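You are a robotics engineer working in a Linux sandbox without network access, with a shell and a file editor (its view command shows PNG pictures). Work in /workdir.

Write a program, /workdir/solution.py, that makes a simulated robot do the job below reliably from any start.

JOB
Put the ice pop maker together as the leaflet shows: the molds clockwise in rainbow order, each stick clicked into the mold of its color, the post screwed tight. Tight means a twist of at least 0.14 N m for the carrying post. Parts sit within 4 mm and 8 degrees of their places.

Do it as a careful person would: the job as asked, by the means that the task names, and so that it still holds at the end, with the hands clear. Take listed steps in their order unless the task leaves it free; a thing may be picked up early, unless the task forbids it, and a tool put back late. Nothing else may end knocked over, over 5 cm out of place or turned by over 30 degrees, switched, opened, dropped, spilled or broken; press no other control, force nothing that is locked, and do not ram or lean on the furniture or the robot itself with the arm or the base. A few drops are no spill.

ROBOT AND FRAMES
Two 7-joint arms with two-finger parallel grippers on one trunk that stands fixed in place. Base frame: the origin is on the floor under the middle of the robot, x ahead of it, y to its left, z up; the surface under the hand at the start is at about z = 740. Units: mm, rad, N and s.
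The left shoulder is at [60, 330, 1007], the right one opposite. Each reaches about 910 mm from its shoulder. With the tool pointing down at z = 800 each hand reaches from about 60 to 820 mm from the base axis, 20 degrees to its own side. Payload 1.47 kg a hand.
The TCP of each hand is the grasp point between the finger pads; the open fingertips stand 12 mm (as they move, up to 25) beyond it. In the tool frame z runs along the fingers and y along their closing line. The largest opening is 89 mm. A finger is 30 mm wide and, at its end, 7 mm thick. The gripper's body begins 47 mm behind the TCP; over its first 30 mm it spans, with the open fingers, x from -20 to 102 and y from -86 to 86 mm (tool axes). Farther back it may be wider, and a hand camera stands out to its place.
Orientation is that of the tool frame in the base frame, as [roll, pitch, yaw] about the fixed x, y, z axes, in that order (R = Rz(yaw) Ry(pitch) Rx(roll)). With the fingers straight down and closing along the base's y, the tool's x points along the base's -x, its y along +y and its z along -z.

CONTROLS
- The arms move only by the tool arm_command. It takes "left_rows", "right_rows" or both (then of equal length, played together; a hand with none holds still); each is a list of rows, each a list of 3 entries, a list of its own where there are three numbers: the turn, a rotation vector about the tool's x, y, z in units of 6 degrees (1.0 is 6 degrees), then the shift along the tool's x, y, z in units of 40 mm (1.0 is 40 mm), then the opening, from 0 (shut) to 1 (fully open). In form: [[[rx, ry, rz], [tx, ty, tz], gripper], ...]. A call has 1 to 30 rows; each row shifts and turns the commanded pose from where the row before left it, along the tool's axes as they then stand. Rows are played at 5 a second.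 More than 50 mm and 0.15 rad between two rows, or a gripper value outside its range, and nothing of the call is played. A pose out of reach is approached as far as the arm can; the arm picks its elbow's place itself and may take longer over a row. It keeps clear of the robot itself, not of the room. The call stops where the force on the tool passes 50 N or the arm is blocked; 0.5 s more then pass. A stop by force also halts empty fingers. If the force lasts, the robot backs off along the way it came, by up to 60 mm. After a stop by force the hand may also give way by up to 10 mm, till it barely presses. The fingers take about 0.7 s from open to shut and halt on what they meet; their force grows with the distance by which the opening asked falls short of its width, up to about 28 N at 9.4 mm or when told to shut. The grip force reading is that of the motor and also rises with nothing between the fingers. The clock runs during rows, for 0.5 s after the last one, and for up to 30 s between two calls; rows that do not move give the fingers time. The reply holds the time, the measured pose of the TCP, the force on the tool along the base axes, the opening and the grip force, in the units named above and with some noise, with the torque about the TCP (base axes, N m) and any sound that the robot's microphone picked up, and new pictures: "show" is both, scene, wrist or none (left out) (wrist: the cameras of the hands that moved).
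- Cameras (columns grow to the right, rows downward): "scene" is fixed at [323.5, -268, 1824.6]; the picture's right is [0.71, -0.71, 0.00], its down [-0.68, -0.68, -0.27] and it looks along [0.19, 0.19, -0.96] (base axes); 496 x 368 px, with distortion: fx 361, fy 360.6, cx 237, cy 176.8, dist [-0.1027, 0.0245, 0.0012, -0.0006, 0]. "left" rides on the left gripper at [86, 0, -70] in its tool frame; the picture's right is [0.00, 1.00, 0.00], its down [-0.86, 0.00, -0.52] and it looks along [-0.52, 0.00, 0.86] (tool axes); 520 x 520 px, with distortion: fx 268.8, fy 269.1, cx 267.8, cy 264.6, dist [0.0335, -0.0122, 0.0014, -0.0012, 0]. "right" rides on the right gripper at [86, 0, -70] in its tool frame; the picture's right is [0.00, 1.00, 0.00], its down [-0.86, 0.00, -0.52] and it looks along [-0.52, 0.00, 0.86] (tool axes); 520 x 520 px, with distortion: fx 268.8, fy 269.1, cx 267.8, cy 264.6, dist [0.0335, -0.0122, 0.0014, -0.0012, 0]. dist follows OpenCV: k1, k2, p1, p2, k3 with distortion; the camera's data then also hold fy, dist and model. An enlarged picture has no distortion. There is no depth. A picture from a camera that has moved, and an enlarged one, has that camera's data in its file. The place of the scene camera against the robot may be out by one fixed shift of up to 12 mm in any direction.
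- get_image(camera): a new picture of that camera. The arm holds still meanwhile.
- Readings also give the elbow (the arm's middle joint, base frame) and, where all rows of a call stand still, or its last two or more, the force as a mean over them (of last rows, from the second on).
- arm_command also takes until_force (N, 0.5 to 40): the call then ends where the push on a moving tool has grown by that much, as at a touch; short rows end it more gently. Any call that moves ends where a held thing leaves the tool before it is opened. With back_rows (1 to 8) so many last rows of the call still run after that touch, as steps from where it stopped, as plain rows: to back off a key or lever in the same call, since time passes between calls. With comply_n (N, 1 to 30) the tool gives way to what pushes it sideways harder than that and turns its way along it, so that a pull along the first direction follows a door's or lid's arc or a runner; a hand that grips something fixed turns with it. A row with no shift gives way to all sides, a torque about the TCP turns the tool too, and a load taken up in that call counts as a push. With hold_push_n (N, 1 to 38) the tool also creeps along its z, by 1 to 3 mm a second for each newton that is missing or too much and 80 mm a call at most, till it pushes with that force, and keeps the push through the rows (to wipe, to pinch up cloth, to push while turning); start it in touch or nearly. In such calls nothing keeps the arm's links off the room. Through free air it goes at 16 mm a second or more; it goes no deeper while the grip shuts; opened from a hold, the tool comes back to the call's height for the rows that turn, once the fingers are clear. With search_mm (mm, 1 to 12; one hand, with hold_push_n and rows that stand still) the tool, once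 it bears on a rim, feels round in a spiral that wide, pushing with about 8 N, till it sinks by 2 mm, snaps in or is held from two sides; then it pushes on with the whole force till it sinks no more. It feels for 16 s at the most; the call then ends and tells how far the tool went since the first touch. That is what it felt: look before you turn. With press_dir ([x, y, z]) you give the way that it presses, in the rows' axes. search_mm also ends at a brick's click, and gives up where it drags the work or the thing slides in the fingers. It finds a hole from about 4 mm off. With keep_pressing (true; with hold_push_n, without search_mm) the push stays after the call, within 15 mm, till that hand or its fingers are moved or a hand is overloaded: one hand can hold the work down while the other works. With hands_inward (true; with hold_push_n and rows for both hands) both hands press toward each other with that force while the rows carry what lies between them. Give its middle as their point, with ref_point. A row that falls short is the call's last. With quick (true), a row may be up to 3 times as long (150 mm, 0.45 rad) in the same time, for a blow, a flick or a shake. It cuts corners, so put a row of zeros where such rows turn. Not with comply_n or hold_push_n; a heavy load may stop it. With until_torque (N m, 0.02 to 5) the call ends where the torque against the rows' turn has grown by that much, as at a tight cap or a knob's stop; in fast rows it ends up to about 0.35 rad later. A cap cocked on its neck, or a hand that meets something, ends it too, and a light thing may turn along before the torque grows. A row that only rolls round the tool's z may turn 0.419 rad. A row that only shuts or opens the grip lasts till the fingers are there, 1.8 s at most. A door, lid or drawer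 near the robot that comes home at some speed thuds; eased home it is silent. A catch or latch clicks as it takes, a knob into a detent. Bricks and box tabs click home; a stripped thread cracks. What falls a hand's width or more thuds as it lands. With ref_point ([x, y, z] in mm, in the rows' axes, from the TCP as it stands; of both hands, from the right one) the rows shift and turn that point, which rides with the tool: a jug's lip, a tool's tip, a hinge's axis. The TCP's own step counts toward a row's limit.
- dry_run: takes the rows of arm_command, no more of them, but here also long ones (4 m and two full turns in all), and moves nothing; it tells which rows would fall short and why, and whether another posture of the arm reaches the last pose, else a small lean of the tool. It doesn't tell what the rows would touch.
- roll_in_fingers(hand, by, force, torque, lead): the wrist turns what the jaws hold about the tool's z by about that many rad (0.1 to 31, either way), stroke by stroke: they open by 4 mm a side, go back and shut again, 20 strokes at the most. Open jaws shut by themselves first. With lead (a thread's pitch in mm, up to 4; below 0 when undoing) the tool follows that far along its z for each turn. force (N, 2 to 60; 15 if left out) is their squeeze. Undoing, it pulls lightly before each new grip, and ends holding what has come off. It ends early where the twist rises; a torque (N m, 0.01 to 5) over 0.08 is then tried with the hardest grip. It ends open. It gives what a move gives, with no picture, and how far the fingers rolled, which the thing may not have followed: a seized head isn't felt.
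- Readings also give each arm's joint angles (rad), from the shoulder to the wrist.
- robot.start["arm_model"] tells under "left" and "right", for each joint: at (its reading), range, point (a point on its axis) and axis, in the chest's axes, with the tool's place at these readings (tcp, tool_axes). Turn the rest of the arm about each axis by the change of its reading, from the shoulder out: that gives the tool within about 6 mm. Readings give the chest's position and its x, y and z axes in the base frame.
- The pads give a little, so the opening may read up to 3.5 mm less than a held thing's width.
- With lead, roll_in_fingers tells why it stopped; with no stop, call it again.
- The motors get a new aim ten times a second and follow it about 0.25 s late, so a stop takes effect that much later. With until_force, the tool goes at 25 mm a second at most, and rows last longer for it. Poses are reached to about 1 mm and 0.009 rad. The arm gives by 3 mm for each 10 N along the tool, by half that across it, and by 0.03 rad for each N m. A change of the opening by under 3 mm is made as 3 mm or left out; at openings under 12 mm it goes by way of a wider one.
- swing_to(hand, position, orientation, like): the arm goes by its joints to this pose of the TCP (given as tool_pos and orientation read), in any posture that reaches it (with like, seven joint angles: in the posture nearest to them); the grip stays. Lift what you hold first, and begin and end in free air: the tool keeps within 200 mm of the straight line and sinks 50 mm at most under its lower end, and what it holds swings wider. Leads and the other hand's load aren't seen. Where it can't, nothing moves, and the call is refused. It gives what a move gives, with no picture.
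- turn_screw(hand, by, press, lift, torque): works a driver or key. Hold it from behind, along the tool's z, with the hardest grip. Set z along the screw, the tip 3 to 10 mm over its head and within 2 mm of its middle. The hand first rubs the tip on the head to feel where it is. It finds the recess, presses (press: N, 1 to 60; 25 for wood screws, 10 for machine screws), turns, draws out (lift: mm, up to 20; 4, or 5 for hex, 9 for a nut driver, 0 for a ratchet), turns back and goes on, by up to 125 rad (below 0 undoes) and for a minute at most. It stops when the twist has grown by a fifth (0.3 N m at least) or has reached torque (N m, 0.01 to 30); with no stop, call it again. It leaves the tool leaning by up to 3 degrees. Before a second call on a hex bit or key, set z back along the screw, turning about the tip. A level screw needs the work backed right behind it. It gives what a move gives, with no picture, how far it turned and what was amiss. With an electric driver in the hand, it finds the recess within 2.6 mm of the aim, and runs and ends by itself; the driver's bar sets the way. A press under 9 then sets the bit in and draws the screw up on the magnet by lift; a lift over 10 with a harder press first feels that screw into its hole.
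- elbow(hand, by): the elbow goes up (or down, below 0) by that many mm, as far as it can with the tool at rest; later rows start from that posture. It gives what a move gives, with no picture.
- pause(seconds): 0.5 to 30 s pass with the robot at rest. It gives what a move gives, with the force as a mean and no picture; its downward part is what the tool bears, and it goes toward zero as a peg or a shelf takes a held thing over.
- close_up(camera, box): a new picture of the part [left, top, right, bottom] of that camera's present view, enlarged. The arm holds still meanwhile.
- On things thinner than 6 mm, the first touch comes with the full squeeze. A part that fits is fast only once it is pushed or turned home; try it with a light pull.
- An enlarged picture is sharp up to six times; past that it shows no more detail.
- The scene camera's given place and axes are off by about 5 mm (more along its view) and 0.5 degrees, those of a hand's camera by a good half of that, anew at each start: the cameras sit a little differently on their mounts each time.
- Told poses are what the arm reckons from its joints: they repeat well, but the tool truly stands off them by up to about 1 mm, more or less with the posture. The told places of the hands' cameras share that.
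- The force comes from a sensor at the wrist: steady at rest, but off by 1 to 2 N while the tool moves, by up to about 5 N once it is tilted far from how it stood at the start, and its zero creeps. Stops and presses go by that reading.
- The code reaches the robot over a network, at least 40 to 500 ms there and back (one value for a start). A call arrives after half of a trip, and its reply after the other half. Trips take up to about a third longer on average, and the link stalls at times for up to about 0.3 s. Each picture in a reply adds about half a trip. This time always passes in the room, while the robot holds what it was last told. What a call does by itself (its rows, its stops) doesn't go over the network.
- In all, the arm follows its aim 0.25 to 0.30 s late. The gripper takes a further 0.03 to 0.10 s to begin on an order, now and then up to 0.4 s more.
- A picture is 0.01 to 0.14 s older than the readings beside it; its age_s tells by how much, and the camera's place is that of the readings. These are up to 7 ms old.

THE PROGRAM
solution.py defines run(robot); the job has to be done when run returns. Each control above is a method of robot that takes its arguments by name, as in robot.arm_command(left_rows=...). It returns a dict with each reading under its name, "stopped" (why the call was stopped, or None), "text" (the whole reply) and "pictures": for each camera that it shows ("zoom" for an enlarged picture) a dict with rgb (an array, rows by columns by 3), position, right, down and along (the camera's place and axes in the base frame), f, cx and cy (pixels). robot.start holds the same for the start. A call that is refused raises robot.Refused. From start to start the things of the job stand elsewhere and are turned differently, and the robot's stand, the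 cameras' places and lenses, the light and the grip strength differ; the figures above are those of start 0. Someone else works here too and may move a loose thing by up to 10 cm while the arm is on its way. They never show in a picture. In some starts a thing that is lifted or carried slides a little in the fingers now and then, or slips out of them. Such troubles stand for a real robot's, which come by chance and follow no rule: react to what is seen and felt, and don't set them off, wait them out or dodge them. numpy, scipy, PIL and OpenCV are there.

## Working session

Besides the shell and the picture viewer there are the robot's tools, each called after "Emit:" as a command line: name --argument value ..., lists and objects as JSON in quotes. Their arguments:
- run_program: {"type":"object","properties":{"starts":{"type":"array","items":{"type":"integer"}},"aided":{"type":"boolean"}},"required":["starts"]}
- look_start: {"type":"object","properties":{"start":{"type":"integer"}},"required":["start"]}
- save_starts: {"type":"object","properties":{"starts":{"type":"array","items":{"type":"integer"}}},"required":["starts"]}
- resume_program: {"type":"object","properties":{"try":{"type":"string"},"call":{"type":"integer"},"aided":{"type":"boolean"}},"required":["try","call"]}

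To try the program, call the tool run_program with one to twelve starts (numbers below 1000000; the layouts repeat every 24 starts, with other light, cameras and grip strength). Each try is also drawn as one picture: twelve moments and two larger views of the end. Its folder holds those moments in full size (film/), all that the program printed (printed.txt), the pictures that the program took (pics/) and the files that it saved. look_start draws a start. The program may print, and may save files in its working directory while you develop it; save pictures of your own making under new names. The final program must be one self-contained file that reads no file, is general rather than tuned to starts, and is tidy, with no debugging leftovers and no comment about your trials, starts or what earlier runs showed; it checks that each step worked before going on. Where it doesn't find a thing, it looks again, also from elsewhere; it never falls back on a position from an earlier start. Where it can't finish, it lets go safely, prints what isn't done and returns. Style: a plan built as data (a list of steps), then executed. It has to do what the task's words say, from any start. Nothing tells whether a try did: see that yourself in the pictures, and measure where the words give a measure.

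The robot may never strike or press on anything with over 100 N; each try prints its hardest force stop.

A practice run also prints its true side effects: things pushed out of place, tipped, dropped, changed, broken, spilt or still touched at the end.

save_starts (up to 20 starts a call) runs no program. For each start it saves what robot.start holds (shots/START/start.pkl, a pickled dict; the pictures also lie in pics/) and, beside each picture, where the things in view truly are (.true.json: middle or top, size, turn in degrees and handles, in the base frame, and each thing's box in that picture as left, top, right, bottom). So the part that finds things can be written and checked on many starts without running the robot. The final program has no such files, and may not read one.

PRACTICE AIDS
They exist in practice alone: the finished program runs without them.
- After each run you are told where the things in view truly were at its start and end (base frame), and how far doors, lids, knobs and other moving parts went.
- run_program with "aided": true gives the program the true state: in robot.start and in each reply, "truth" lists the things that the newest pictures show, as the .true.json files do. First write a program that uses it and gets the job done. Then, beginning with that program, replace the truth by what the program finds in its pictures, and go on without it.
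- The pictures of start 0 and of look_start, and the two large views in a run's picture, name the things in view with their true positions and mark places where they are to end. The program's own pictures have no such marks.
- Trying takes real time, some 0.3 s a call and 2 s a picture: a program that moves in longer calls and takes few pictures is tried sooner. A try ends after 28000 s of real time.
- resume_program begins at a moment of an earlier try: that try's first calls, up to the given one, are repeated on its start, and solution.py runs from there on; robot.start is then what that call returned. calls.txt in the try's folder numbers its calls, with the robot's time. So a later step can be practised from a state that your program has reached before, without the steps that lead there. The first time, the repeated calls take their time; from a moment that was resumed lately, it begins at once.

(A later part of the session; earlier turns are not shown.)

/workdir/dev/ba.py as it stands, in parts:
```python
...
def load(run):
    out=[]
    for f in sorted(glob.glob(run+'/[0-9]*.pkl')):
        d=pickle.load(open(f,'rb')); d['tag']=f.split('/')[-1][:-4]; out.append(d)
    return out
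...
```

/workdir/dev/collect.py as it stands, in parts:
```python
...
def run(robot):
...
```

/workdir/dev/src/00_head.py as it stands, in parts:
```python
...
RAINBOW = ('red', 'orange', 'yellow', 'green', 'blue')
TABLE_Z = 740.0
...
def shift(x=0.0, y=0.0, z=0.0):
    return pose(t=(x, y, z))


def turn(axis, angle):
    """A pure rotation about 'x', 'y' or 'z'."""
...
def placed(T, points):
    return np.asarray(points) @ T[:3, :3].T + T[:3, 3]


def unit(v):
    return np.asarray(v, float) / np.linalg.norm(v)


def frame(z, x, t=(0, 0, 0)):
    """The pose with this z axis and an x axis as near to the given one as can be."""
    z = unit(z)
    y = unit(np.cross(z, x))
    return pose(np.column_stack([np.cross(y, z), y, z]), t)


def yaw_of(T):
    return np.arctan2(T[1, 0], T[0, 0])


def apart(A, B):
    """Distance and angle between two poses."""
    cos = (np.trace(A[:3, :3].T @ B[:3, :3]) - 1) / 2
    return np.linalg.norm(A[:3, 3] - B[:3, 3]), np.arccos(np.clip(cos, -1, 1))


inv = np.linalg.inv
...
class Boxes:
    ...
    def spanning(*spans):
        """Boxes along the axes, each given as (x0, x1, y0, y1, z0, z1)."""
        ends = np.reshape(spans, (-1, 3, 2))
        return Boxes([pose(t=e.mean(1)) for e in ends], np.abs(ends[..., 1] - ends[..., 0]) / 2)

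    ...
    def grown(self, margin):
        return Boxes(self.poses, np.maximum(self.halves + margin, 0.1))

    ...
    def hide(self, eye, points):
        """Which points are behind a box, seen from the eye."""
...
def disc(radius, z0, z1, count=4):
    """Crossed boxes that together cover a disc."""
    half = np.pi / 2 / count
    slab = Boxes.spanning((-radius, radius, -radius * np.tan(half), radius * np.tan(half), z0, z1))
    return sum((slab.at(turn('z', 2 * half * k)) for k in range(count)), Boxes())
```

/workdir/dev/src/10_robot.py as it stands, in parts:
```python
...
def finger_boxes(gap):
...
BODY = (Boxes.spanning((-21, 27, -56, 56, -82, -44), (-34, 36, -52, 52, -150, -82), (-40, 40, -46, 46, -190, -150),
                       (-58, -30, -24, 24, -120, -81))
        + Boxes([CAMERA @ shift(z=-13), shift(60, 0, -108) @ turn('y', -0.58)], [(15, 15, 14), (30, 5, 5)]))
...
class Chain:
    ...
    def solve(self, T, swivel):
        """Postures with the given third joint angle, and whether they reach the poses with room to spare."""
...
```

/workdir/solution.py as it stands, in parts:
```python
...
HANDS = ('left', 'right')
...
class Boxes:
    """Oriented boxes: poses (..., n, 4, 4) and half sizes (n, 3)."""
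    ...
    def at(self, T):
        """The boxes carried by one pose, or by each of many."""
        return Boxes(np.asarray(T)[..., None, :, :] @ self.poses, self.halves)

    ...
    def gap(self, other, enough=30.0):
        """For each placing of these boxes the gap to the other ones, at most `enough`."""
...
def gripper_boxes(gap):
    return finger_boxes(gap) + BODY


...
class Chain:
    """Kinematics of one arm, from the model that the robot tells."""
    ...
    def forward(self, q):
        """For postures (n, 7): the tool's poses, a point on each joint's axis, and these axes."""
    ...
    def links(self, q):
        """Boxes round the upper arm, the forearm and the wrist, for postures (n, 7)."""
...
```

```bash
cd /workdir
cat > dev/t1.py <<'EOF'
exec(open('solution.py').read())
import json
np.set_printoptions(precision=2,suppress=True,linewidth=170)
class Fake:
    def __init__(s,n):
        s.start=pickle.load(open(f'shots/{n}/start.pkl','rb')); s.start['truth']=json.load(open(f'shots/{n}/pics/000_scene.true.json'))['things']
        s.q={h:np.array(s.start[h+'_joint angles']) for h in HANDS}; s.n=0; s.ch={h:Chain(s.start,h) for h in HANDS}
        s.N=len(open(f'runs/007_start{n}/calls.txt').readlines())
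    def swing_to(s,hand,position,orientation,like):
        s.n+=1; q=np.linspace(s.q[hand],like,30); T=s.ch[hand].forward(q)[0]; p=T[:,:3,3]
        dev=np.linalg.norm(p-np.linspace(p[0],p[-1],30),axis=1).max(); sink=min(p[0,2],p[-1,2])-p[:,2].min()
        o='left' if hand=='right' else 'right'
        g=(gripper_boxes(89).at(T)+s.ch[hand].links(q)).gap(Boxes(s.ch[o].links(s.q[o]).poses[0],s.ch[o].links(s.q[o]).halves)+gripper_boxes(89).at(s.ch[o].forward(s.q[o])[0][0]),300).min()
        if s.n>=s.N or sink>25: print(s.n,s.N,hand,q[0],q[-1],'dev %.0f sink %.0f other %.0f'%(dev,sink,g))
        if s.n>s.N: raise StopIteration
        s.q[hand]=np.array(like); return {'stopped':None,hand+'_joint angles':like}
    def get_image(s,camera): s.n+=1; return {'pictures':{camera:0}}
    def close_up(s,**k): s.n+=1; return {'pictures':{'zoom':0}}
for n in (0,1,10,11,2,4):
    print('start',n)
    try: run(Fake(n))
    except StopIteration: pass
EOF
python3 dev/t1.py; rm -f data.pkl
```

```text
start 0
8 9 left [ 0.43  0.27  0.    2.01  1.18  0.87 -2.28] [ 0.65  0.15  0.    2.15 -2.62  0.16  2.72] dev 113 sink 43 other 158
10 9 left [ 0.65  0.15  0.    2.15 -2.62  0.16  2.72] [ 0.95  0.54  0.    1.51 -0.74  1.34  2.41] dev 131 sink 0 other -31
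start 1
1 9 right [-1.5   0.82  1.87  1.95 -0.78  1.52 -2.6 ] [ 0.06 -0.54  0.    2.3   0.    1.38 -1.51] dev 134 sink 115 other 192
8 9 left [ 0.43  0.33  0.    1.93  1.16  0.87 -2.25] [ 0.64  0.21  0.    2.07 -2.58  0.15  2.69] dev 113 sink 42 other 150
10 9 left [ 0.64  0.21  0.    2.07 -2.58  0.15  2.69] [ 0.94  0.61  0.    1.4  -0.73  1.36  2.38] dev 134 sink 0 other -28
start 10
8 24 left [ 0.27  0.36  0.    1.88  1.16  0.88 -2.24] [ 0.47  0.24  0.    2.03 -2.56  0.14  2.66] dev 113 sink 41 other 208
23 24 right [ 0.3   0.39  0.    1.84  1.15  0.88 -2.22] [ 0.49  0.27  0.    1.99 -2.54  0.13  2.64] dev 113 sink 40 other 194
25 24 right [ 0.49  0.27  0.    1.99 -2.54  0.13  2.64] [ 0.79  0.69  0.    1.28 -0.73  1.39  2.35] dev 138 sink 0 other 46
start 11
no stand view left 3.3
8 20 left [ 0.23  0.04  0.    2.3   1.2   0.88 -2.37] [ 0.84  0.29  0.    1.88 -0.75  1.27  2.52] dev 93 sink 53 other 54
no ik left [440.61 313.62 985.62]
19 20 right [ 0.41  0.2   0.    2.09  1.19  0.87 -2.31] [ 0.65  0.08  0.    2.23 -2.65  0.18  2.75] dev 114 sink 44 other 171
21 20 right [ 0.65  0.08  0.    2.23 -2.65  0.18  2.75] [ 0.96  0.47  0.    1.63 -0.74  1.31  2.45] dev 127 sink 0 other -23
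start 2
8 33 left [ 0.36  0.36  0.    1.89  1.16  0.88 -2.24] [ 0.56  0.24  0.    2.03 -2.56  0.14  2.66] dev 113 sink 41 other 172
23 33 right [ 0.23  0.24  0.    2.05  1.18  0.87 -2.3 ] [ 0.46  0.11  0.    2.19 -2.63  0.17  2.74] dev 114 sink 43 other 233
33 33 right [ 0.06 -0.37  0.    2.58 -0.    0.39  0.  ] [ 0.06 -0.54  0.    2.3   0.    1.38 -1.51] dev 16 sink 0 other 300
start 4
no stand view left 0.7
6 31 left [ 0.44  0.58  0.    1.57  1.09  0.9  -2.11] [ 0.59  0.45  0.    1.75 -2.32  0.07  2.4 ] dev 117 sink 37 other 119
21 31 right [ 0.09  0.24  0.    2.04  1.18  0.87 -2.29] [ 0.32  0.12  0.    2.18 -2.63  0.17  2.74] dev 114 sink 43 other 270
31 31 right [-0.09 -0.24  0.    2.47  0.    0.37  0.  ] [ 0.06 -0.54  0.    2.3   0.    1.38 -1.51] dev 17 sink 0 other 300
```

```bash
cd /workdir
cat > dev/t1.py <<'EOF'
import pickle,numpy as np,cv2
ims=[];H=np.zeros((400,400));H2=np.zeros((400,400))
for n in range(2,10):
    d=pickle.load(open(f'runs/007_start{n}/data.pkl','rb'))
    for h in ('left','right'):
        V=[v for v in d['views'] if v['hand']==h]
        def F(v):
            L=np.log(cv2.GaussianBlur(v['pic']['rgb'].astype(np.float32),(0,0),0.8)+4); return np.dstack([L[...,0]-L[...,1],L[...,1]-L[...,2],L.mean(2)])
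        W=np.array([np.median(F(v)[200:320,200:320].reshape(-1,3),0) for v in V if v['tag']=='stand'])
        w=W.mean(0); print(n,h,w.round(2),W.std(0).round(3))
        for v in V:
            if v['tag']=='survey':
                f=(F(v)-w)[:320].reshape(-1,3)
                H+=np.histogram2d(f[:,1],f[:,0],400,[[-1.2,2.8],[-1.8,2.2]])[0]
                m=(abs(np.degrees(np.arctan2(f[:,1],f[:,0]))-60)<14)
                H2+=np.histogram2d(f[m,2],np.hypot(f[m,0],f[m,1]),400,[[-3,1],[0,2.5]])[0]
        if n in(5,7,8): ims.append([v for v in V if v['tag']=='survey'][0]['pic']['rgb'][...,::-1])
def sh(H):
    im=cv2.applyColorMap((np.log1p(H)/np.log1p(H.max())*255).astype(np.uint8),cv2.COLORMAP_INFERNO); return cv2.resize(im,(520,520))
a=sh(H); b=sh(H2)
for x in np.arange(-1.5,2.1,.5):
    for y in np.arange(-1,2.6,.5): cv2.circle(a,(int((x+1.8)*130),int((y+1.2)*130)),2 if x or y else 4,(255,255,0),-1)
for x in np.arange(0,2.5,.5):
    for y in np.arange(-3,1,.5): cv2.circle(b,(int(x*208),int((y+3)*130)),2 if y else 4,(255,255,0),-1)
cv2.imwrite('v/a.png',np.vstack([np.hstack([ims[0],ims[2],ims[4],a]),np.hstack([ims[1],ims[3],ims[5],b])]))
print([t for t in d['views'][0]['truth'] if 'leaf' in t['name']])
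EOF
python3 dev/t1.py
```

```text
2 left [0.01 0.02 5.01] [0.003 0.004 0.098]
2 right [0.01 0.02 5.1 ] [0.    0.001 0.041]
3 left [0.01 0.07 4.64] [0.004 0.008 0.136]
3 right [0.1  0.11 4.74] [0.    0.    0.043]
4 left [0.06 0.08 4.75] [0.003 0.004 0.063]
4 right [0.04 0.03 4.84] [0.001 0.001 0.027]
5 left [0.04 0.09 5.07] [0.002 0.002 0.052]
5 right [0.04 0.07 5.02] [0.001 0.001 0.02 ]
6 left [0.07 0.11 4.84] [0.003 0.006 0.059]
6 right [0.05 0.1  4.95] [0.    0.    0.041]
7 left [0.03 0.08 4.9 ] [0.003 0.005 0.123]
7 right [0.08 0.09 5.04] [0.   0.   0.02]
8 left [0.08 0.07 4.87] [0.004 0.006 0.066]
8 right [0.05 0.07 4.89] [0.    0.001 0.012]
9 left [0.09 0.12 4.94] [0.005 0.007 0.046]
9 right [0.05 0.09 5.1 ] [0.001 0.001 0.028]
[]
```

View /workdir/v/a.png

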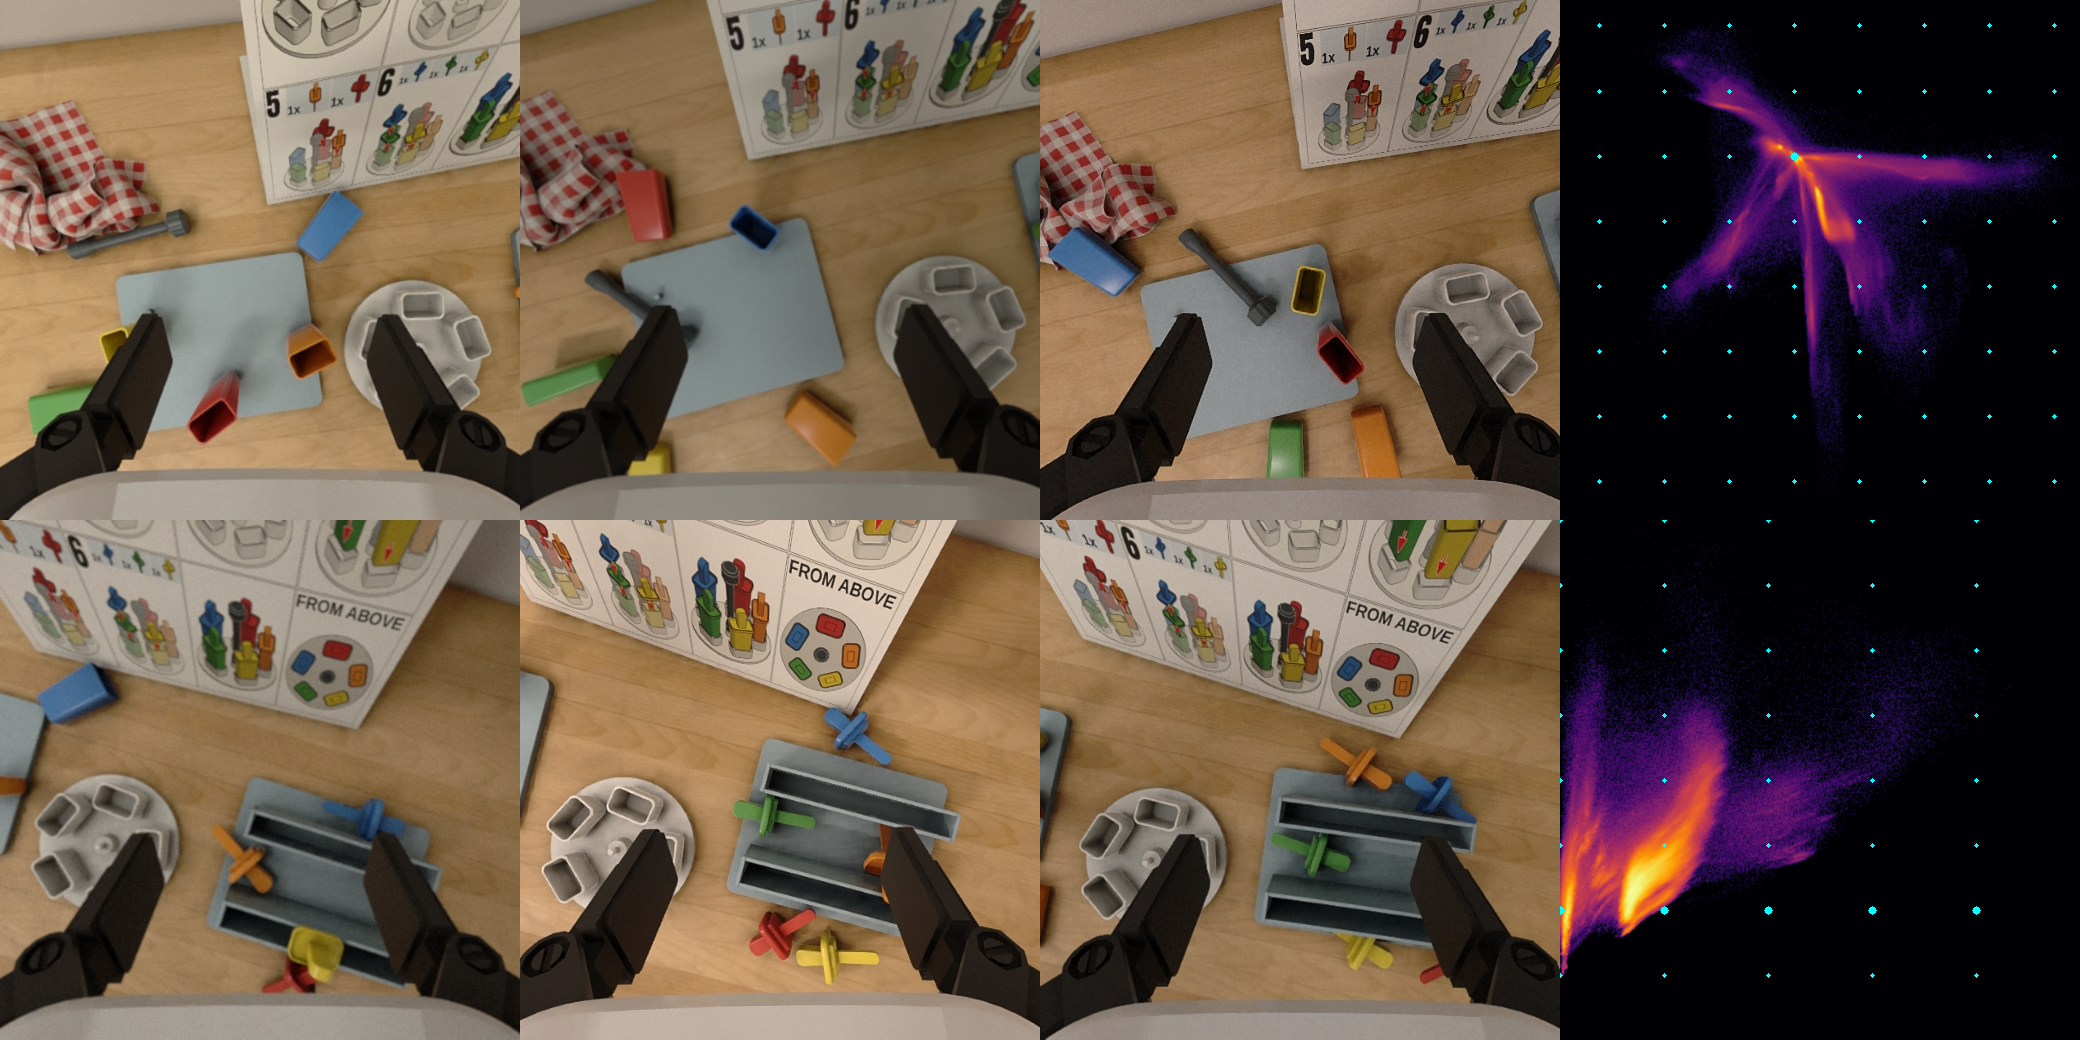

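```bash
cd /workdir; cat > dev/src/20_shapes.py <<'EOF'


# ---------------------------------------------------------------- the shapes of the things

def rounded(a, b, r, z):
    """The outline of a rounded rectangle with half sizes a and b, at height z."""
    angles = (np.arange(4)[:, None] + np.linspace(0, 1, 4)).ravel() * np.pi / 2
    signs = np.repeat([(1, 1), (-1, 1), (-1, -1), (1, -1)], 4, axis=0)
    xy = signs * (a - r, b - r) + r * np.column_stack([np.cos(angles), np.sin(angles)])
    return np.column_stack([xy, np.full(len(xy), z)])


def circle(r, z, count=20):
    angles = np.arange(count) * 2 * np.pi / count
    return np.column_stack([r * np.cos(angles), r * np.sin(angles), np.full(count, z)])


def tongue(root, width, thick, z0, z1, r):
    """A flat bar from z0 to a rounded end at z1; widths are half sizes."""
    side = [(root, z0)] + [(width - r + r * np.cos(a), z1 - np.sign(z1 - z0) * r * (1 - np.sin(a)))
                           for a in np.linspace(0, np.pi / 2, 4)]
    return np.array([(i * x, j * thick, z) for x, z in side for i in (1, -1) for j in (1, -1)])


def around(a, b, z0, z1):
    return Boxes.spanning((-a, a, -b, b, z0, z1))


class Shape:
    """solids: convex bodies that make the outline; rims: (ring, +1 if brighter inside, else -1);
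    boxes: the room it takes; screens: its own parts that may hide its edges; rests: the ways it can lie."""

    def __init__(self, solids, boxes, rims=(), screens=Boxes(), rests=()):
        self.solids = [np.vstack(rings) for rings in solids]
        self.points = np.vstack(self.solids)
        self.boxes, self.rims, self.screens = boxes, rims, screens
        self.rests = [turn('x', np.radians(tilt)) @ turn('z', np.radians(spin)) for tilt, spin in rests]
        self.middle = (self.points.min(0) + self.points.max(0)) / 2
        self.span = 2 * np.linalg.norm(self.points - self.middle, axis=1).max()


POCKETS = [turn('z', -k * 2 * np.pi / 5) @ shift(y=59) for k in range(5)]
POCKET_FLOOR, POCKET_TOP, BOSS_TOP, STUD_TOP = 8.0, 34.0, 20.0, 32.0
POCKET_BOXES = sum((around(25.2, 16.2, POCKET_FLOOR, POCKET_TOP).at(p) for p in POCKETS), Boxes())
STAND = Shape([[circle(87, 2, 72), circle(87, POCKET_FLOOR, 72)]],
              disc(87, 0, POCKET_FLOOR, 6) + POCKET_BOXES + around(11, 11, POCKET_FLOOR, STUD_TOP),
              rims=[(placed(p, rounded(a, b, r, POCKET_TOP - 0.3)), sign) for p in POCKETS
                    for a, b, r, sign in ((25.25, 16.25, 7, 1), (22.7, 13.7, 5.6, -1))],
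              screens=POCKET_BOXES.grown(-1))
MOLD = Shape([[rounded(23, 14, 6.5, 40), rounded(20, 10.7, 5.5, -38), rounded(18.5, 9.2, 4, -40)]],
             around(23, 14, 10, 40) + around(22, 13, -15, 10) + around(21, 11.8, -40, -15),
             rims=[(rounded(20.8, 11.8, 4.5, 40), -1)],
             rests=((0, 0), (180, 0), (88, 0), (88, 90), (76, 0)))
STICK = Shape([[tongue(7, 7, 1.5, 0, -49.5, 6)], [rounded(19.2, 9.8, 3, -0.5), rounded(19.2, 9.8, 3, 5.5)],
               [rounded(25, 16, 8, 5.5), rounded(25.6, 16.6, 8.5, 13)], [tongue(8, 10.4, 4.7, 5.5, 49.5, 8)]],
              around(7, 1.5, -49.5, 0) + around(19.2, 9.8, -0.5, 5.5) + around(25.5, 12, 5.5, 13)
              + around(21, 16.5, 5.5, 13) + around(10, 5, 13, 49),
              rests=((90, 0), (110, 0), (70, 0), (45, 0), (0, 0), (90, 90), (120, 90), (60, 90)))
POST = Shape([[circle(10.7, -74), circle(10.7, -59), circle(7, -45)], [circle(6.9, -45), circle(6.9, 50)],
              [circle(8, 50), circle(15.8, 54), circle(15.8, 69.5), circle(12.5, 74)]],
             disc(10.5, -74, -52, 2) + around(7, 7, -52, 52) + disc(16, 52, 74, 3),
             rests=((86, 0),))
TROUGHS = around(104, 15.7, 9, 69).at(shift(y=50)) + around(104, 15.7, 9, 69).at(shift(y=-50))
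PLATE = [rounded(120, 100, 10, 2), rounded(120, 100, 10, 9)]
BOARD = Shape([PLATE], around(120, 100, 0, 9))
RACK = Shape([PLATE], around(120, 100, 0, 9) + TROUGHS, screens=TROUGHS.grown(-1),
             rims=[(rounded(100, 11.6, 0.5, 69) + (0, y, 0), -1) for y in (50, -50)])
EOF
cat > dev/src/30_vision.py <<'EOF'


# ---------------------------------------------------------------- seeing

TINTS = {'red': (8, 24, 0.6), 'orange': (61, 13, 0.72), 'yellow': (85, 11, 0.62),
         'green': (126, 24, 0.42), 'blue': (216, 24, 0.4)}
WOOD_TINT = np.array([0.19, 0.31, -0.25])


def step_up(x, width):
    return np.clip(0.5 + x / width, 0, 1)


class Eye:
    """What is known of one hand camera: how it sits on its mount, and what white looks like to it."""

    def __init__(self):
        self.mount = np.eye(4)
        self.white = None


class View:
    """One picture without distortion, with the robot's own parts that may be in the way."""

    def __init__(self, picture, eye, blind):
        self.eye, self.blind = eye, blind
        self.f, self.centre = picture['f'], np.array([picture['cx'], picture['cy']])
        self.told = frame(picture['along'], picture['right'], picture['position'])
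        rgb = np.asarray(picture['rgb'])
        if 'dist' in picture:
            K = np.array([[self.f, 0, self.centre[0]], [0, picture['fy'], self.centre[1]], [0, 0, 1]])
            ideal = np.array([K[0], [0, self.f, self.centre[1]], K[2]])
            grid = cv2.initUndistortRectifyMap(K, np.array(picture['dist']), None, ideal, rgb.shape[1::-1], cv2.CV_32FC1)
            rgb = cv2.remap(rgb, *grid, cv2.INTER_LINEAR, borderMode=cv2.BORDER_REPLICATE)
        self.size = np.array(rgb.shape[1::-1])
        logs = np.log(cv2.GaussianBlur(rgb.astype(np.float32), (0, 0), 0.9) + 4)
        self.tint = np.dstack([logs[..., 0] - logs[..., 1], logs[..., 1] - logs[..., 2], logs.mean(2)])
        self.cues = {}
        if eye.white is None:
            eye.white = self.wood() - WOOD_TINT

    def wood(self):
        """The middle tint of all that is about as brown as wood."""
        tints = self.tint[::4, ::4].reshape(-1, 3)
        return np.median(tints[(np.abs(tints[:, :2] - (0.25, 0.42)) < (0.15, 0.22)).all(1)], axis=0)

    @property
    def pose(self):
        return self.told @ self.eye.mount

    def project(self, points):
        T = self.pose
        seen = (points - T[:3, 3]) @ T[:3, :3]
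        depth = np.maximum(seen[..., 2], 1)
        return self.centre + self.f * seen[..., :2] / depth[..., None], depth

    def ground(self, pixels, z):
        """Where the rays through the pixels meet the level z."""
        T = self.pose
        rays = np.insert((np.asarray(pixels) - self.centre) / self.f, 2, 1, axis=-1) @ T[:3, :3].T
        return T[:3, 3] + rays * ((z - T[2, 3]) / np.minimum(rays[..., 2:], -0.05))

    def shows(self, points, screens=Boxes()):
        pixels, depth = self.project(points)
        inside = (pixels > 2).all(1) & (pixels < self.size - 3).all(1) & (depth > 20)
        return inside & ~(self.blind + screens).hide(self.pose[:3, 3], points)

    def cue(self, name):
        """How much each pixel looks like the named colour or stuff, from 0 to 1."""
        if name not in self.cues:
            u, v, light = np.moveaxis(self.tint - self.eye.white.astype(np.float32), 2, 0)
            strength = np.hypot(u, v)
            if name in TINTS:
                hue, spread, least = TINTS[name]
                off = np.abs((np.degrees(np.arctan2(v, u)) - hue + 180) % 360 - 180)
                if name == 'orange':
                    least = least - 0.2 * np.clip(light + 0.5, -0.6, 0.4)
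                like = step_up(spread - off, 6) * step_up(strength - least, 0.2)
            elif name == 'wood':
                like = step_up(u + v - 0.28, 0.15) * step_up(0.8 - strength, 0.1) * step_up(0.15 - np.abs(u - 0.55 * v), 0.1)
            elif name == 'board':
                like = step_up(-0.07 - u - v, 0.08) * step_up(0.38 - strength, 0.1) * step_up(0.2 - np.abs(u - v), 0.1)
            elif name == 'white':
                like = step_up(0.17 - strength, 0.12) * step_up(u + v + 0.08, 0.08) * step_up(light + 0.7, 0.3)
            else:
                like = step_up(0.2 - strength, 0.2) * step_up(-0.62 - light, 0.6)
            self.cues[name] = like.astype(np.float32)
        return self.cues[name]


def sample(image, pixels):
    pixels = np.asarray(pixels, np.float32)
    return cv2.remap(image, pixels[..., 0], pixels[..., 1], cv2.INTER_LINEAR, borderMode=cv2.BORDER_REPLICATE)


def hull_of(pixels):
    return cv2.convexHull(pixels.astype(np.float32), returnPoints=False)[:, 0]


def outline(view, shape, T, screens):
    """The shape's edges that the view should show: points, outward normals in the picture, and rim signs."""
    eye = view.pose[:3, 3]
    facing = T[:3, 2] @ unit(eye - T[:3, 3]) > 0.3
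    hulls, rows = [], []
    for body, sign in [(solid, 0) for solid in shape.solids] + list(shape.rims if facing else ()):
        points = placed(T, body)
        pixels, depth = view.project(points)
        order = hull_of(pixels)
        points, pixels = points[order], pixels[order]
        sides = np.roll(pixels, -1, 0) - pixels
        lengths = np.linalg.norm(sides, axis=1) + 1e-6
        normals = sides[:, ::-1] * (1, -1) / lengths[:, None]
        ends = np.cumsum(lengths)
        along = np.arange(0, ends[-1], max(3.0, shape.span / 50 * view.f / depth.mean(), ends[-1] / 300))
        k = np.minimum(np.searchsorted(ends, along, 'right'), len(ends) - 1)
        share = (1 - (ends[k] - along) / lengths[k])[:, None]
        rows.append((points[k] + share * (np.roll(points, -1, 0) - points)[k], normals[k], np.full(len(k), sign)))
        if not sign:
            hulls.append((normals, (normals * pixels).sum(1)))
    points, normals, signs = (np.concatenate(column) for column in zip(*rows))
    keep = view.shows(points, screens + shape.screens.at(T))
    beyond = view.project(points)[0] + 2 * normals
    for sides, offsets in hulls:
        keep &= (signs != 0) | (beyond @ sides.T > offsets).any(1)
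    return points[keep], normals[keep], signs[keep]


def edges(view, shape, cue, T, screens, reach):
    """Seeks the real edges within `reach` mm of the outline.

    Gives the outline's points, the way in which each may be off, by how much, and how clear the edge is."""
    points, normals, signs = outline(view, shape, T, screens)
    if not len(points):
        return points, points, signs, signs
    pixels, depth = view.project(points)
    scale = view.f / depth
    radius = max(2.0, min(reach * scale.mean(), 60.0))
    steps = np.arange(-np.ceil(radius) - 3, np.ceil(radius) + 3.5)
    grid = pixels[:, None] + normals[:, None] * steps[:, None]
    like, tint = sample(view.cue(cue), grid), sample(view.tint, grid)
    slope = np.linalg.norm((tint[:, 4:-2] - tint[:, 2:-4]) * (1, 1, 0.7), axis=2)
    drop = (like[:, :-6] + like[:, 1:-5] - like[:, 5:-1] - like[:, 6:]) / 2
    shade = signs[:, None] * (tint[:, 2:-4, 2] - tint[:, 4:-2, 2])
    clear = np.where(signs[:, None] == 0, np.maximum(drop, 0) * slope / (slope + 0.1),
                     np.maximum(shade, 0) / (np.abs(shade) + 0.07))
    peak = clear * np.sqrt(np.where(signs[:, None] == 0, slope, np.abs(shade)))
    steps, rows = steps[3:-3], np.arange(len(points))
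    k = np.clip((peak * np.exp(-0.5 * (steps / radius) ** 2)).argmax(1), 1, len(steps) - 2)
    a, b, c = peak[rows, k - 1], peak[rows, k], peak[rows, k + 1]
    off = steps[k] + np.clip(0.5 * (a - c) / np.minimum(a - 2 * b + c, -1e-6), -1, 1)
    ways = np.column_stack([normals, -((pixels - view.centre) * normals).sum(1) / view.f]) @ view.pose[:3, :3].T
    return points, ways, off / scale, np.minimum(clear[rows, k] / 0.4, 1)


def motion(delta):
    return pose(Rot.from_rotvec(delta[3:]).as_matrix(), delta[:3])


def leverage(points, ways, F):
    """How a small shift and turn in the axes of F moves the points along their ways."""
    return np.hstack([ways @ F[:3, :3], np.cross(points - F[:3, 3], ways) @ F[:3, :3]])


FREE = (20, 20, 20, 0.6, 0.6, 0.6)
ON_TABLE = (30, 30, 1.0, 0.002, 0.002, 0.5)


def refine(views, shape, cue, T, screens, reaches, leeway=FREE, axes=None, eye=None):
    """Moves the pose till the outline lies on the pictures' edges, within the leeway along the given axes.

    With an eye, the camera's place on its mount is adjusted too."""
    F = T if axes is None else axes
    stiffness = 3 / np.square(np.r_[leeway, (4, 4, 4, 0.008, 0.008, 0.008) if eye else ()])
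    state, start = np.zeros(len(stiffness)), T
    if eye:
        state[6:] = np.r_[eye.mount[:3, 3], Rot.from_matrix(eye.mount[:3, :3]).as_rotvec()]
    for reach in reaches:
        rows = []
        for view in views:
            points, ways, off, clear = edges(view, shape, cue, T, screens, reach)
            J = leverage(points, ways, pose(F[:3, :3], F[:3, 3] + F[:3, :3] @ state[:3]))
            rows.append((np.hstack([J, -leverage(points, ways, view.pose)]) if eye else J, off, clear))
        J, off, clear = (np.concatenate(column) for column in zip(*rows))
        step = np.zeros(len(state))
        for _ in range(4):
            weights = clear / (1 + ((off - J @ step) / max(0.4, reach / 4)) ** 2)
            step = np.linalg.solve(J.T * weights @ J + np.diag(stiffness), J.T @ (weights * off) - stiffness * state)
        state += step
        T = F @ motion(state[:6]) @ inv(F) @ start
        if eye:
            eye.mount = motion(state[6:])
    return T


def support(views, shape, cue, T, screens, slack=1.0):
    """The share of the outline that lies on real edges; a thing that is mostly hidden gets less."""
    hits = total = 0
    for view in views:
        _, _, off, clear = edges(view, shape, cue, T, screens, 2 * slack)
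        pixel = view.project(T[:3, 3])[1] / view.f
        hits += (clear * np.exp(-0.5 * (off / np.hypot(slack, 0.6 * pixel)) ** 2)).sum()
        total += len(off)
    return hits / (total + 12)


def silhouette(view, shape, T, corner, zoom, size):
    mask = np.zeros((size, size), np.uint8)
    for solid in shape.solids:
        pixels = (view.project(placed(T, solid))[0] - corner) * zoom
        cv2.fillConvexPoly(mask, np.round(pixels[hull_of(pixels)] * 8).astype(np.int32), 1, shift=3)
    return mask


def resting(shape, turned, floor):
    """The pose over the origin with this turn in which the shape just touches the floor."""
    return shift(z=floor - placed(turned, shape.points)[:, 2].min()) @ turned


def guesses(view, shape, cue, blob, screens, count):
    """The resting poses that best cover a blob of the picture, as (overlap, pose)."""
    rows, columns = np.nonzero(blob)
    middle = np.array([columns.mean(), rows.mean()])
    size, spot = 64, view.ground(middle, TABLE_Z + 25)
    zoom = size / (1.5 * shape.span * view.f / view.project(spot)[1])
    corner = middle - size / 2 / zoom
    cells = np.stack(np.meshgrid(np.arange(size), np.arange(size)), 2)
    wanted = sample(blob * view.cue(cue), corner + cells / zoom)
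    known = view.shows(view.ground(corner + cells.reshape(-1, 2) / zoom, TABLE_Z + 25), screens).reshape(size, size)
    found = []
    for rest in shape.rests:
        upright = rest[2, 2] > 0.6 and shape is STICK
        for yaw in np.arange(0, 2 * np.pi, np.pi / 12)[:12 if abs(rest[2, 2]) > 0.99 else None]:
            T = resting(shape, turn('z', yaw) @ rest, TABLE_Z + (11 if upright else 4.5))
            T[:3, 3] = view.ground(middle, T[2, 3])
            moments = cv2.moments(silhouette(view, shape, T, corner, zoom, size), True)
            seen = corner + np.array([moments['m10'], moments['m01']]) / max(moments['m00'], 1) / zoom
            T[:3, 3] = view.ground(2 * middle - seen, T[2, 3])
            mask = silhouette(view, shape, T, corner, zoom, size)
            found.append(((mask * wanted).sum() / (np.maximum(mask * known, wanted).sum() + 1), T))
    return sorted(found, key=lambda guess: -guess[0])[:count]


def blobs(view, cue, shape, screens, near, within):
    """Patches of the cue's colour that have about the shape's size."""
    mask = (view.cue(cue) > 0.5).astype(np.uint8)
    rows, columns = np.nonzero(mask[::2, ::2])
    if len(rows):
        hidden = view.blind.hide(view.pose[:3, 3], view.ground(np.column_stack([columns, rows]) * 2, TABLE_Z))
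        for dy, dx in itertools.product((0, 1), (0, 1)):
            mask[np.minimum(2 * rows[hidden] + dy, len(mask) - 1), np.minimum(2 * columns[hidden] + dx, mask.shape[1] - 1)] = 0
    pixel = view.project(view.ground(view.size / 2, TABLE_Z + 20))[1] / view.f
    kernel = np.ones((2 * int(1.5 / pixel) + 3,) * 2, np.uint8)
    for sieve in (cv2.morphologyEx(mask, cv2.MORPH_OPEN, np.ones((3, 3), np.uint8)),):
        count, labels, stats, middles = cv2.connectedComponentsWithStats(sieve)
        for k in range(1, count):
            spot = view.ground(middles[k], TABLE_Z + 20)
            area = stats[k, cv2.CC_STAT_AREA] * (view.project(spot)[1] / view.f) ** 2
            if 450 < area < 12000 and np.linalg.norm((spot - near)[:2]) < within and view.shows(spot[None], screens)[0]:
                yield labels == k


def search(views, shape, cue, screens, near, within):
    """Seeks a loose part within a distance of a place. Gives the best (support, pose), or (0, None)."""
    seeds = [guess for view in views for blob in blobs(view, cue, shape, screens, near, within)
             for guess in guesses(view, shape, cue, blob, screens, 4)]
    best, tried = (0.0, None), []
    for overlap, T in sorted(seeds, key=lambda seed: -seed[0]):
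        if len(tried) == 10 or overlap < 0.3:
            break
        if any(gap < 8 and angle < 0.2 for gap, angle in (apart(T, other) for other in tried)):
            continue
        tried.append(T)
        T = refine(views, shape, cue, T, screens, (10, 7, 5, 3, 2))
        if TABLE_Z - 6 < placed(T, shape.points)[:, 2].min() < TABLE_Z + 75:
            best = max(best, (support(views, shape, cue, T, screens), T), key=lambda found: found[0])
    return best


CELL = 4.0
MAP_X, MAP_Y = np.arange(200, 1100, CELL), np.arange(-800, 800, CELL)
MAP = np.stack(np.meshgrid(MAP_X, MAP_Y, indexing='ij'), 2)


def top_view(views, cue, z, screens=Boxes()):
    """A map of the cue at level z, as a mean over the views, and where any of them sees."""
    points = np.insert(MAP, 2, z, axis=2)
    total, seen = np.zeros((2,) + MAP.shape[:2], np.float32)
    for view in views:
        shown = view.shows(points.reshape(-1, 3), screens).reshape(seen.shape)
        total += shown * sample(view.cue(cue), view.project(points)[0])
        seen += shown
    return total / np.maximum(seen, 1), seen > 0


def stamp(outline_points, yaw, margin):
    """A template of a flat convex outline: +1 inside and -1 in a margin round it, each part scaled to one."""
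    reach = int((np.linalg.norm(outline_points[:, :2], axis=1).max() + margin) / CELL) + 1
    inside = np.zeros((2 * reach + 1,) * 2, np.uint8)
    cells = placed(turn('z', yaw), outline_points)[:, 1::-1] / CELL + reach
    cv2.fillConvexPoly(inside, np.round(cells[hull_of(cells)] * 8).astype(np.int32), 1, shift=3)
    rim = (cv2.distanceTransform(1 - inside, cv2.DIST_L2, 3) <= margin / CELL) & (inside == 0)
    return (inside / inside.sum() - rim / rim.sum()).astype(np.float32)


def best_stamps(cue_map, outline_points, yaws, margin, count):
    """The places and yaws at which a flat outline matches a map best, as poses on the table."""
    scores = np.stack([cv2.filter2D(cue_map, -1, stamp(outline_points, yaw, margin), borderType=cv2.BORDER_CONSTANT)
                       for yaw in yaws])
    best, found = scores.max(0), []
    for _ in range(count):
        i, j = np.unravel_index(best.argmax(), best.shape)
        found.append(shift(*MAP[i, j], TABLE_Z) @ turn('z', yaws[scores[:, i, j].argmax()]))
        best[np.linalg.norm(MAP - MAP[i, j], axis=2) < 50] = -1
    return found


def best_fit(views, shape, cue, starts, screens, reaches, leeway=FREE, slack=1.0):
    """Refines each of the poses and gives the best (support, pose)."""
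    poses = [refine(views, shape, cue, T, screens, reaches, leeway) for T in starts]
    return max(((support(views, shape, cue, T, screens, slack), T) for T in poses), key=lambda found: found[0])


def find_stand(views, screens):
    white, _ = top_view(views, 'white', TABLE_Z + POCKET_FLOOR)
    starts = [T @ turn('z', yaw) for T in best_stamps(white, STAND.points, [0], 16, 2)
              for yaw in np.arange(5) * 2 * np.pi / 25]
    return best_fit(views, STAND, 'white', starts, screens, (10, 7, 4, 2), ON_TABLE, 1.5)


def find_boards(views, screens):
    """Gives the (support, pose) of the rack and of the plain board."""
    blue, _ = top_view(views, 'board', TABLE_Z + 9)
    spots = best_stamps(blue, BOARD.points, np.arange(0, np.pi, np.pi / 30), 20, 1)
    blue[np.abs(placed(inv(spots[0]), np.insert(MAP, 2, 0, axis=2))[..., :2] / (150, 130)).max(2) < 1] = 0
    spots += best_stamps(blue, BOARD.points, np.arange(0, np.pi, np.pi / 30), 20, 1)
    fits = [[best_fit(views, shape, 'board', [T @ turn('z', yaw) for yaw in (0, 0.12, -0.12, np.pi / 2)], screens,
                      (16, 12, 8, 5, 3, 2), ON_TABLE) for shape in (RACK, BOARD)] for T in spots]
    k = int(fits[1][0][0] + fits[0][1][0] > fits[0][0][0] + fits[1][1][0])
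    return fits[k][0], fits[1 - k][1]


def find_post(views, screens, near, within):
    dark, _ = top_view(views, 'dark', TABLE_Z + 18)
    dark[np.linalg.norm(MAP - near[:2], axis=2) > within + 75] = 0
    spots = best_stamps(dark, rounded(9, 72, 4, 0), np.arange(0, np.pi, np.pi / 24), 12, 4)
    starts = [T @ shift(z=18) @ turn('x', tilt) for T in spots for tilt in (1.5, -1.5)]
    return best_fit(views, POST, 'dark', starts, screens, (14, 10, 7, 4, 2))
EOF
cat > dev/vt.py <<'EOF'
import pickle,sys,time,glob
for f in sorted(glob.glob('dev/src/[0-3]*.py')): exec(compile(open(f).read(),f,'exec'))
np.set_printoptions(precision=1,suppress=True,linewidth=170)
def draw(view,items,rgb=None):
    L=view.tint; g=L[...,2]-(L[...,0]-L[...,1])/3
    im=np.clip((np.exp(np.dstack([g-L[...,1],g,g+L[...,0]]))-4)*1.2,0,255).astype(np.uint8).copy()
    for shape,T,scr in items:
        if T is None: continue
        for u in view.project(outline(view,shape,T,scr)[0])[0]: cv2.circle(im,tuple(np.round(u*8).astype(int)),5,(255,0,255),-1,shift=3)
    return im
def loadv(n):
    d=pickle.load(open(f'runs/007_start{n}/data.pkl','rb')); eyes={h:Eye() for h in HANDS}; V=[]
    for v in d['views']:
        h=v['hand']; T=pose(Rot.from_euler('xyz',v['rep'][h+'_orientation']).as_matrix(),v['rep'][h+'_tool_pos'])
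        x=View(v['pic'],eyes[h],(finger_boxes(89)+Boxes(BODY.poses[:2],BODY.halves[:2])).grown(1.5).at(T)); x.tag=v['tag']; x.hand=h; V.append(x)
    TT={t['name']:t for v in d['views'] for t in v['truth']}
    return V,eyes,TT
EOF
cat > dev/t1.py <<'EOF'
exec(open('dev/vt.py').read())
ims=[]
for n in range(2,10):
    V,eyes,TT=loadv(n); t0=time.time()
    s,S=find_stand(V[:1],Boxes()); print('== start',n,'stand %.2f'%s,S[:3,3]-TT['ice pop stand']['centre']+[0,0,17],'%.1f'%((np.degrees(yaw_of(S))-TT['ice pop stand']['yaw']+36)%72-36),end=' | ')
    for h in HANDS:
        W=[v for v in V if v.hand==h and v.tag=='stand']
        eyes[h].white=np.mean([np.median(sample(v.tint,v.project(placed(S,circle(30,8)))[0][None])[0],0) for v in W],0)
        for v in V: v.cues={}
        S=refine(W,STAND,'white',S,Boxes(),(8,6,4,3,2,1.5),ON_TABLE,eye=eyes[h])
        print(h,'%.2f'%support(W,STAND,'white',S,Boxes()),S[:3,3]-TT['ice pop stand']['centre']+[0,0,17],eyes[h].mount[:3,3],end=' ')
    W=[v for v in V if v.tag!='stand']
    (s1,RK),(s2,BD)=find_boards(W,Boxes()); print('\n rack %.2f board %.2f'%(s1,s2),RK[:2,3]-TT['stick board']['centre'][:2],BD[:2,3]-TT['mold board']['centre'][:2],'t %.1f'%(time.time()-t0),end=' ')
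    scr=RACK.boxes.at(RK); items=[(RACK,RK,Boxes()),(BOARD,BD,Boxes()),(STAND,S,Boxes())]
    s,T=find_post([v for v in W if v.hand=='left'],scr,S[:3,3],900); print('post %.2f'%s,T[:3,3]-TT['carrying post']['centre']); items.append((POST,T,scr))
    for shape,nm,h in ((MOLD,'mold','left'),(STICK,'stick','right')):
        for c in RAINBOW:
            s,T=search([v for v in W if v.hand==h],shape,c,scr,S[:3,3],900); t=TT[c+' '+nm]; items.append((shape,T,scr))
            print(' ',c[0]+nm[0],'%.2f'%s,*(() if T is None else ('%.1f'%np.linalg.norm(T[:3,3]-t['centre']),'%.0f'%(np.degrees(np.arccos(T[2,2]))-t['tilt']))),end=';')
    print(' t %.1f'%(time.time()-t0))
    ims.append(np.vstack([draw([v for v in W if v.hand==h][-2],items) for h in HANDS]))
cv2.imwrite('v/a.png',np.hstack(ims[3:7]))
print([t for t in TT.values() if 'leaf' in t['name']])
EOF
python3 dev/t1.py
```

```text
== start 2 stand 0.78 [2.1 0.6 1.4] 0.7 | left 0.93 [0.4 0.  1. ] [ 0.9 -0.4 -1.6] right 0.95 [ 0.4 -0.4  1.2] [1.  1.5 4.2] 
 rack 0.81 board 0.83 [ 0.5 -0.2] [0.3 0.5] t 2.0 post 0.59 [ 1.1  0.7 -1.1]
  rm 0.54 3.0 4;  om 0.62 4.1 1;  ym 0.74 0.8 4;  gm 0.53 3.5 6;  bm 0.58 12.6 -5;  rs 0.70 1.2 3;  os 0.57 1.0 -0;  ys 0.75 1.3 4;  gs 0.75 0.8 1;  bs 0.76 0.8 1; t 5.6
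== start 3 stand 0.74 [1.1 1.8 1.8] 0.4 | left 0.93 [-0.1  1.3  1.6] [ 0.1 -1.  -3.4] right 0.93 [-0.2  0.2  1.4] [-0.2 -4.  -2.9] 
 rack 0.70 board 0.63 [ 1.5 -0.1] [1.  1.1] t 1.5 post 0.53 [ 1.8  0.3 -1.1]
  rm 0.54 6.6 7;  om 0.71 0.6 2;  ym 0.61 2.5 2;  gm 0.62 1.6 4;  bm 0.61 2.2 2;  rs 0.34 30.7 -47;  os 0.40 473.4 -80;  ys 0.68 1.9 3;  gs 0.73 3.2 2;  bs 0.77 2.2 1; t 4.7
== start 4 stand 0.71 [-4.1 -0.9  1.3] -0.0 | left 0.91 [-1.1  0.8  1.2] [-1.1  0.2  0.3] right 0.94 [-0.9 -0.2  1. ] [-0.7 -0.8 -5.1] 
 rack 0.58 board 0.61 [ 0.3 -0. ] [-1.7  0. ] t 1.9 post 0.47 [ 0.  -0.6 -1.8]
  rm 0.59 3.4 2;  om 0.43 6.4 9;  ym 0.65 9.3 171;  gm 0.54 6.7 5;  bm 0.55 6.1 5;  rs 0.76 1.7 2;  os 0.63 1.4 1;  ys 0.36 438.1 59;  gs 0.28 467.1 72;  bs 0.73 1.1 1; t 5.8
== start 5 stand 0.76 [ 0.7 -1.3 -0.4] 0.0 | left 0.95 [ 0.3 -0.6  0.6] [-0.4  0.  -3.7] right 0.93 [0.3 0.2 0.4] [ 2.1 -0.6 -1.8] 
 rack 0.58 board 0.64 [-0.4  0.4] [-0.4 -1.6] t 2.1 post 0.72 [ 0.1 -1.7 -1.3]
  rm 0.48 2.4 4;  om 0.50 6.3 6;  ym 0.53 4.8 8;  gm 0.49 3.9 7;  bm 0.61 2.5 5;  rs 0.46 10.9 32;  os 0.62 2.0 1;  ys 0.46 467.3 53;  gs 0.74 1.5 1;  bs 0.76 1.9 -1; t 6.3
== start 6 stand 0.73 [2.3 1.4 1.2] -0.2 | left 0.93 [-0.1  0.3  1.1] [ 0.3  0.4 -2.1] right 0.95 [-0.4  0.5  1. ] [ 1.3 -0.1 -1.2] 
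 rack 0.64 board 0.69 [0.7 0.9] [0.5 1.1] t 1.6 post 0.62 [ 0.1  1.4 -0.5]
  rm 0.50 2.2 4;  om 0.50 6.2 8;  ym 0.54 7.0 172;  gm 0.79 1.0 0;  bm 0.47 5.4 8;  rs 0.43 16.2 7;  os 0.68 5.2 13;  ys 0.19 292.4 91;  gs 0.77 1.1 1;  bs 0.67 3.2 4; t 4.8
== start 7 stand 0.68 [ 6.5 -2.9  1.7] -0.3 | left 0.91 [-1.6 -0.5  1.8] [-1.1  4.3  1.4] right 0.95 [-0.3  1.3  1.8] [3.4 1.8 0.3] 
 rack 0.60 board 0.69 [0.3 2.3] [-0.8 -0.5] t 1.6 post 0.42 [ 1.  -2.7 -2.8]
  rm 0.66 1.6 -1;  om 0.50 6.9 12;  ym 0.56 58.6 60;  gm 0.57 9.4 -15;  bm 0.53 1.4 3;  rs 0.64 2.0 0;  os 0.60 1.2 3;  ys 0.59 13.9 6;  gs 0.79 3.0 2;  bs 0.70 3.4 2; t 4.8
== start 8 stand 0.81 [ 0.7 -1.1  1.2] 0.1 | left 0.94 [ 0.6 -0.5  0.5] [-1.6  1.  -0.2] right 0.94 [ 0.6 -0.6 -1.3] [-1.2 -0.7  0.4] 
 rack 0.69 board 0.72 [ 0.4 -0.4] [0.  0.6] t 2.1 post 0.71 [ 0.9  0.2 -1.5]
  rm 0.60 3.7 5;  om 0.72 0.9 -3;  ym 0.66 2.4 2;  gm 0.75 5.9 -10;  bm 0.65 2.2 12;  rs 0.73 2.9 1;  os 0.57 2.9 -1;  ys 0.69 1.2 2;  gs 0.72 1.2 -1;  bs 0.73 2.2 -0; t 6.4
== start 9 stand 0.77 [3.4 5.3 0.9] -0.7 | left 0.94 [-0.6  0.1  0.8] [ 5.5 -1.  -1.5] right 0.96 [-0.9 -0.3  0.4] [ 1.7 -0.5 -4.6] 
 rack 0.65 board 0.75 [-1.1  0. ] [0.  0.6] t 2.1 post 0.73 [ 0.1  0.  -2. ]
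  rm 0.65 2.3 -7;  om 0.50 4.0 6;  ym 0.26 615.5 3;  gm 0.55 3.8 4;  bm 0.64 2.1 7;  rs 0.69 4.1 0;  os 0.73 2.2 1;  ys 0.74 3.7 2;  gs 0.78 1.2 0;  bs 0.75 1.8 1; t 6.2
[{'name': 'ice pop leaflet', 'centre': [922.0, -153.0, 873.0], 'size': [420.0, 193.0, 265.0], 'yaw': -86.0, 'tilt': 0, 'foot_top_z': [740.0, 1005.0]}]
```

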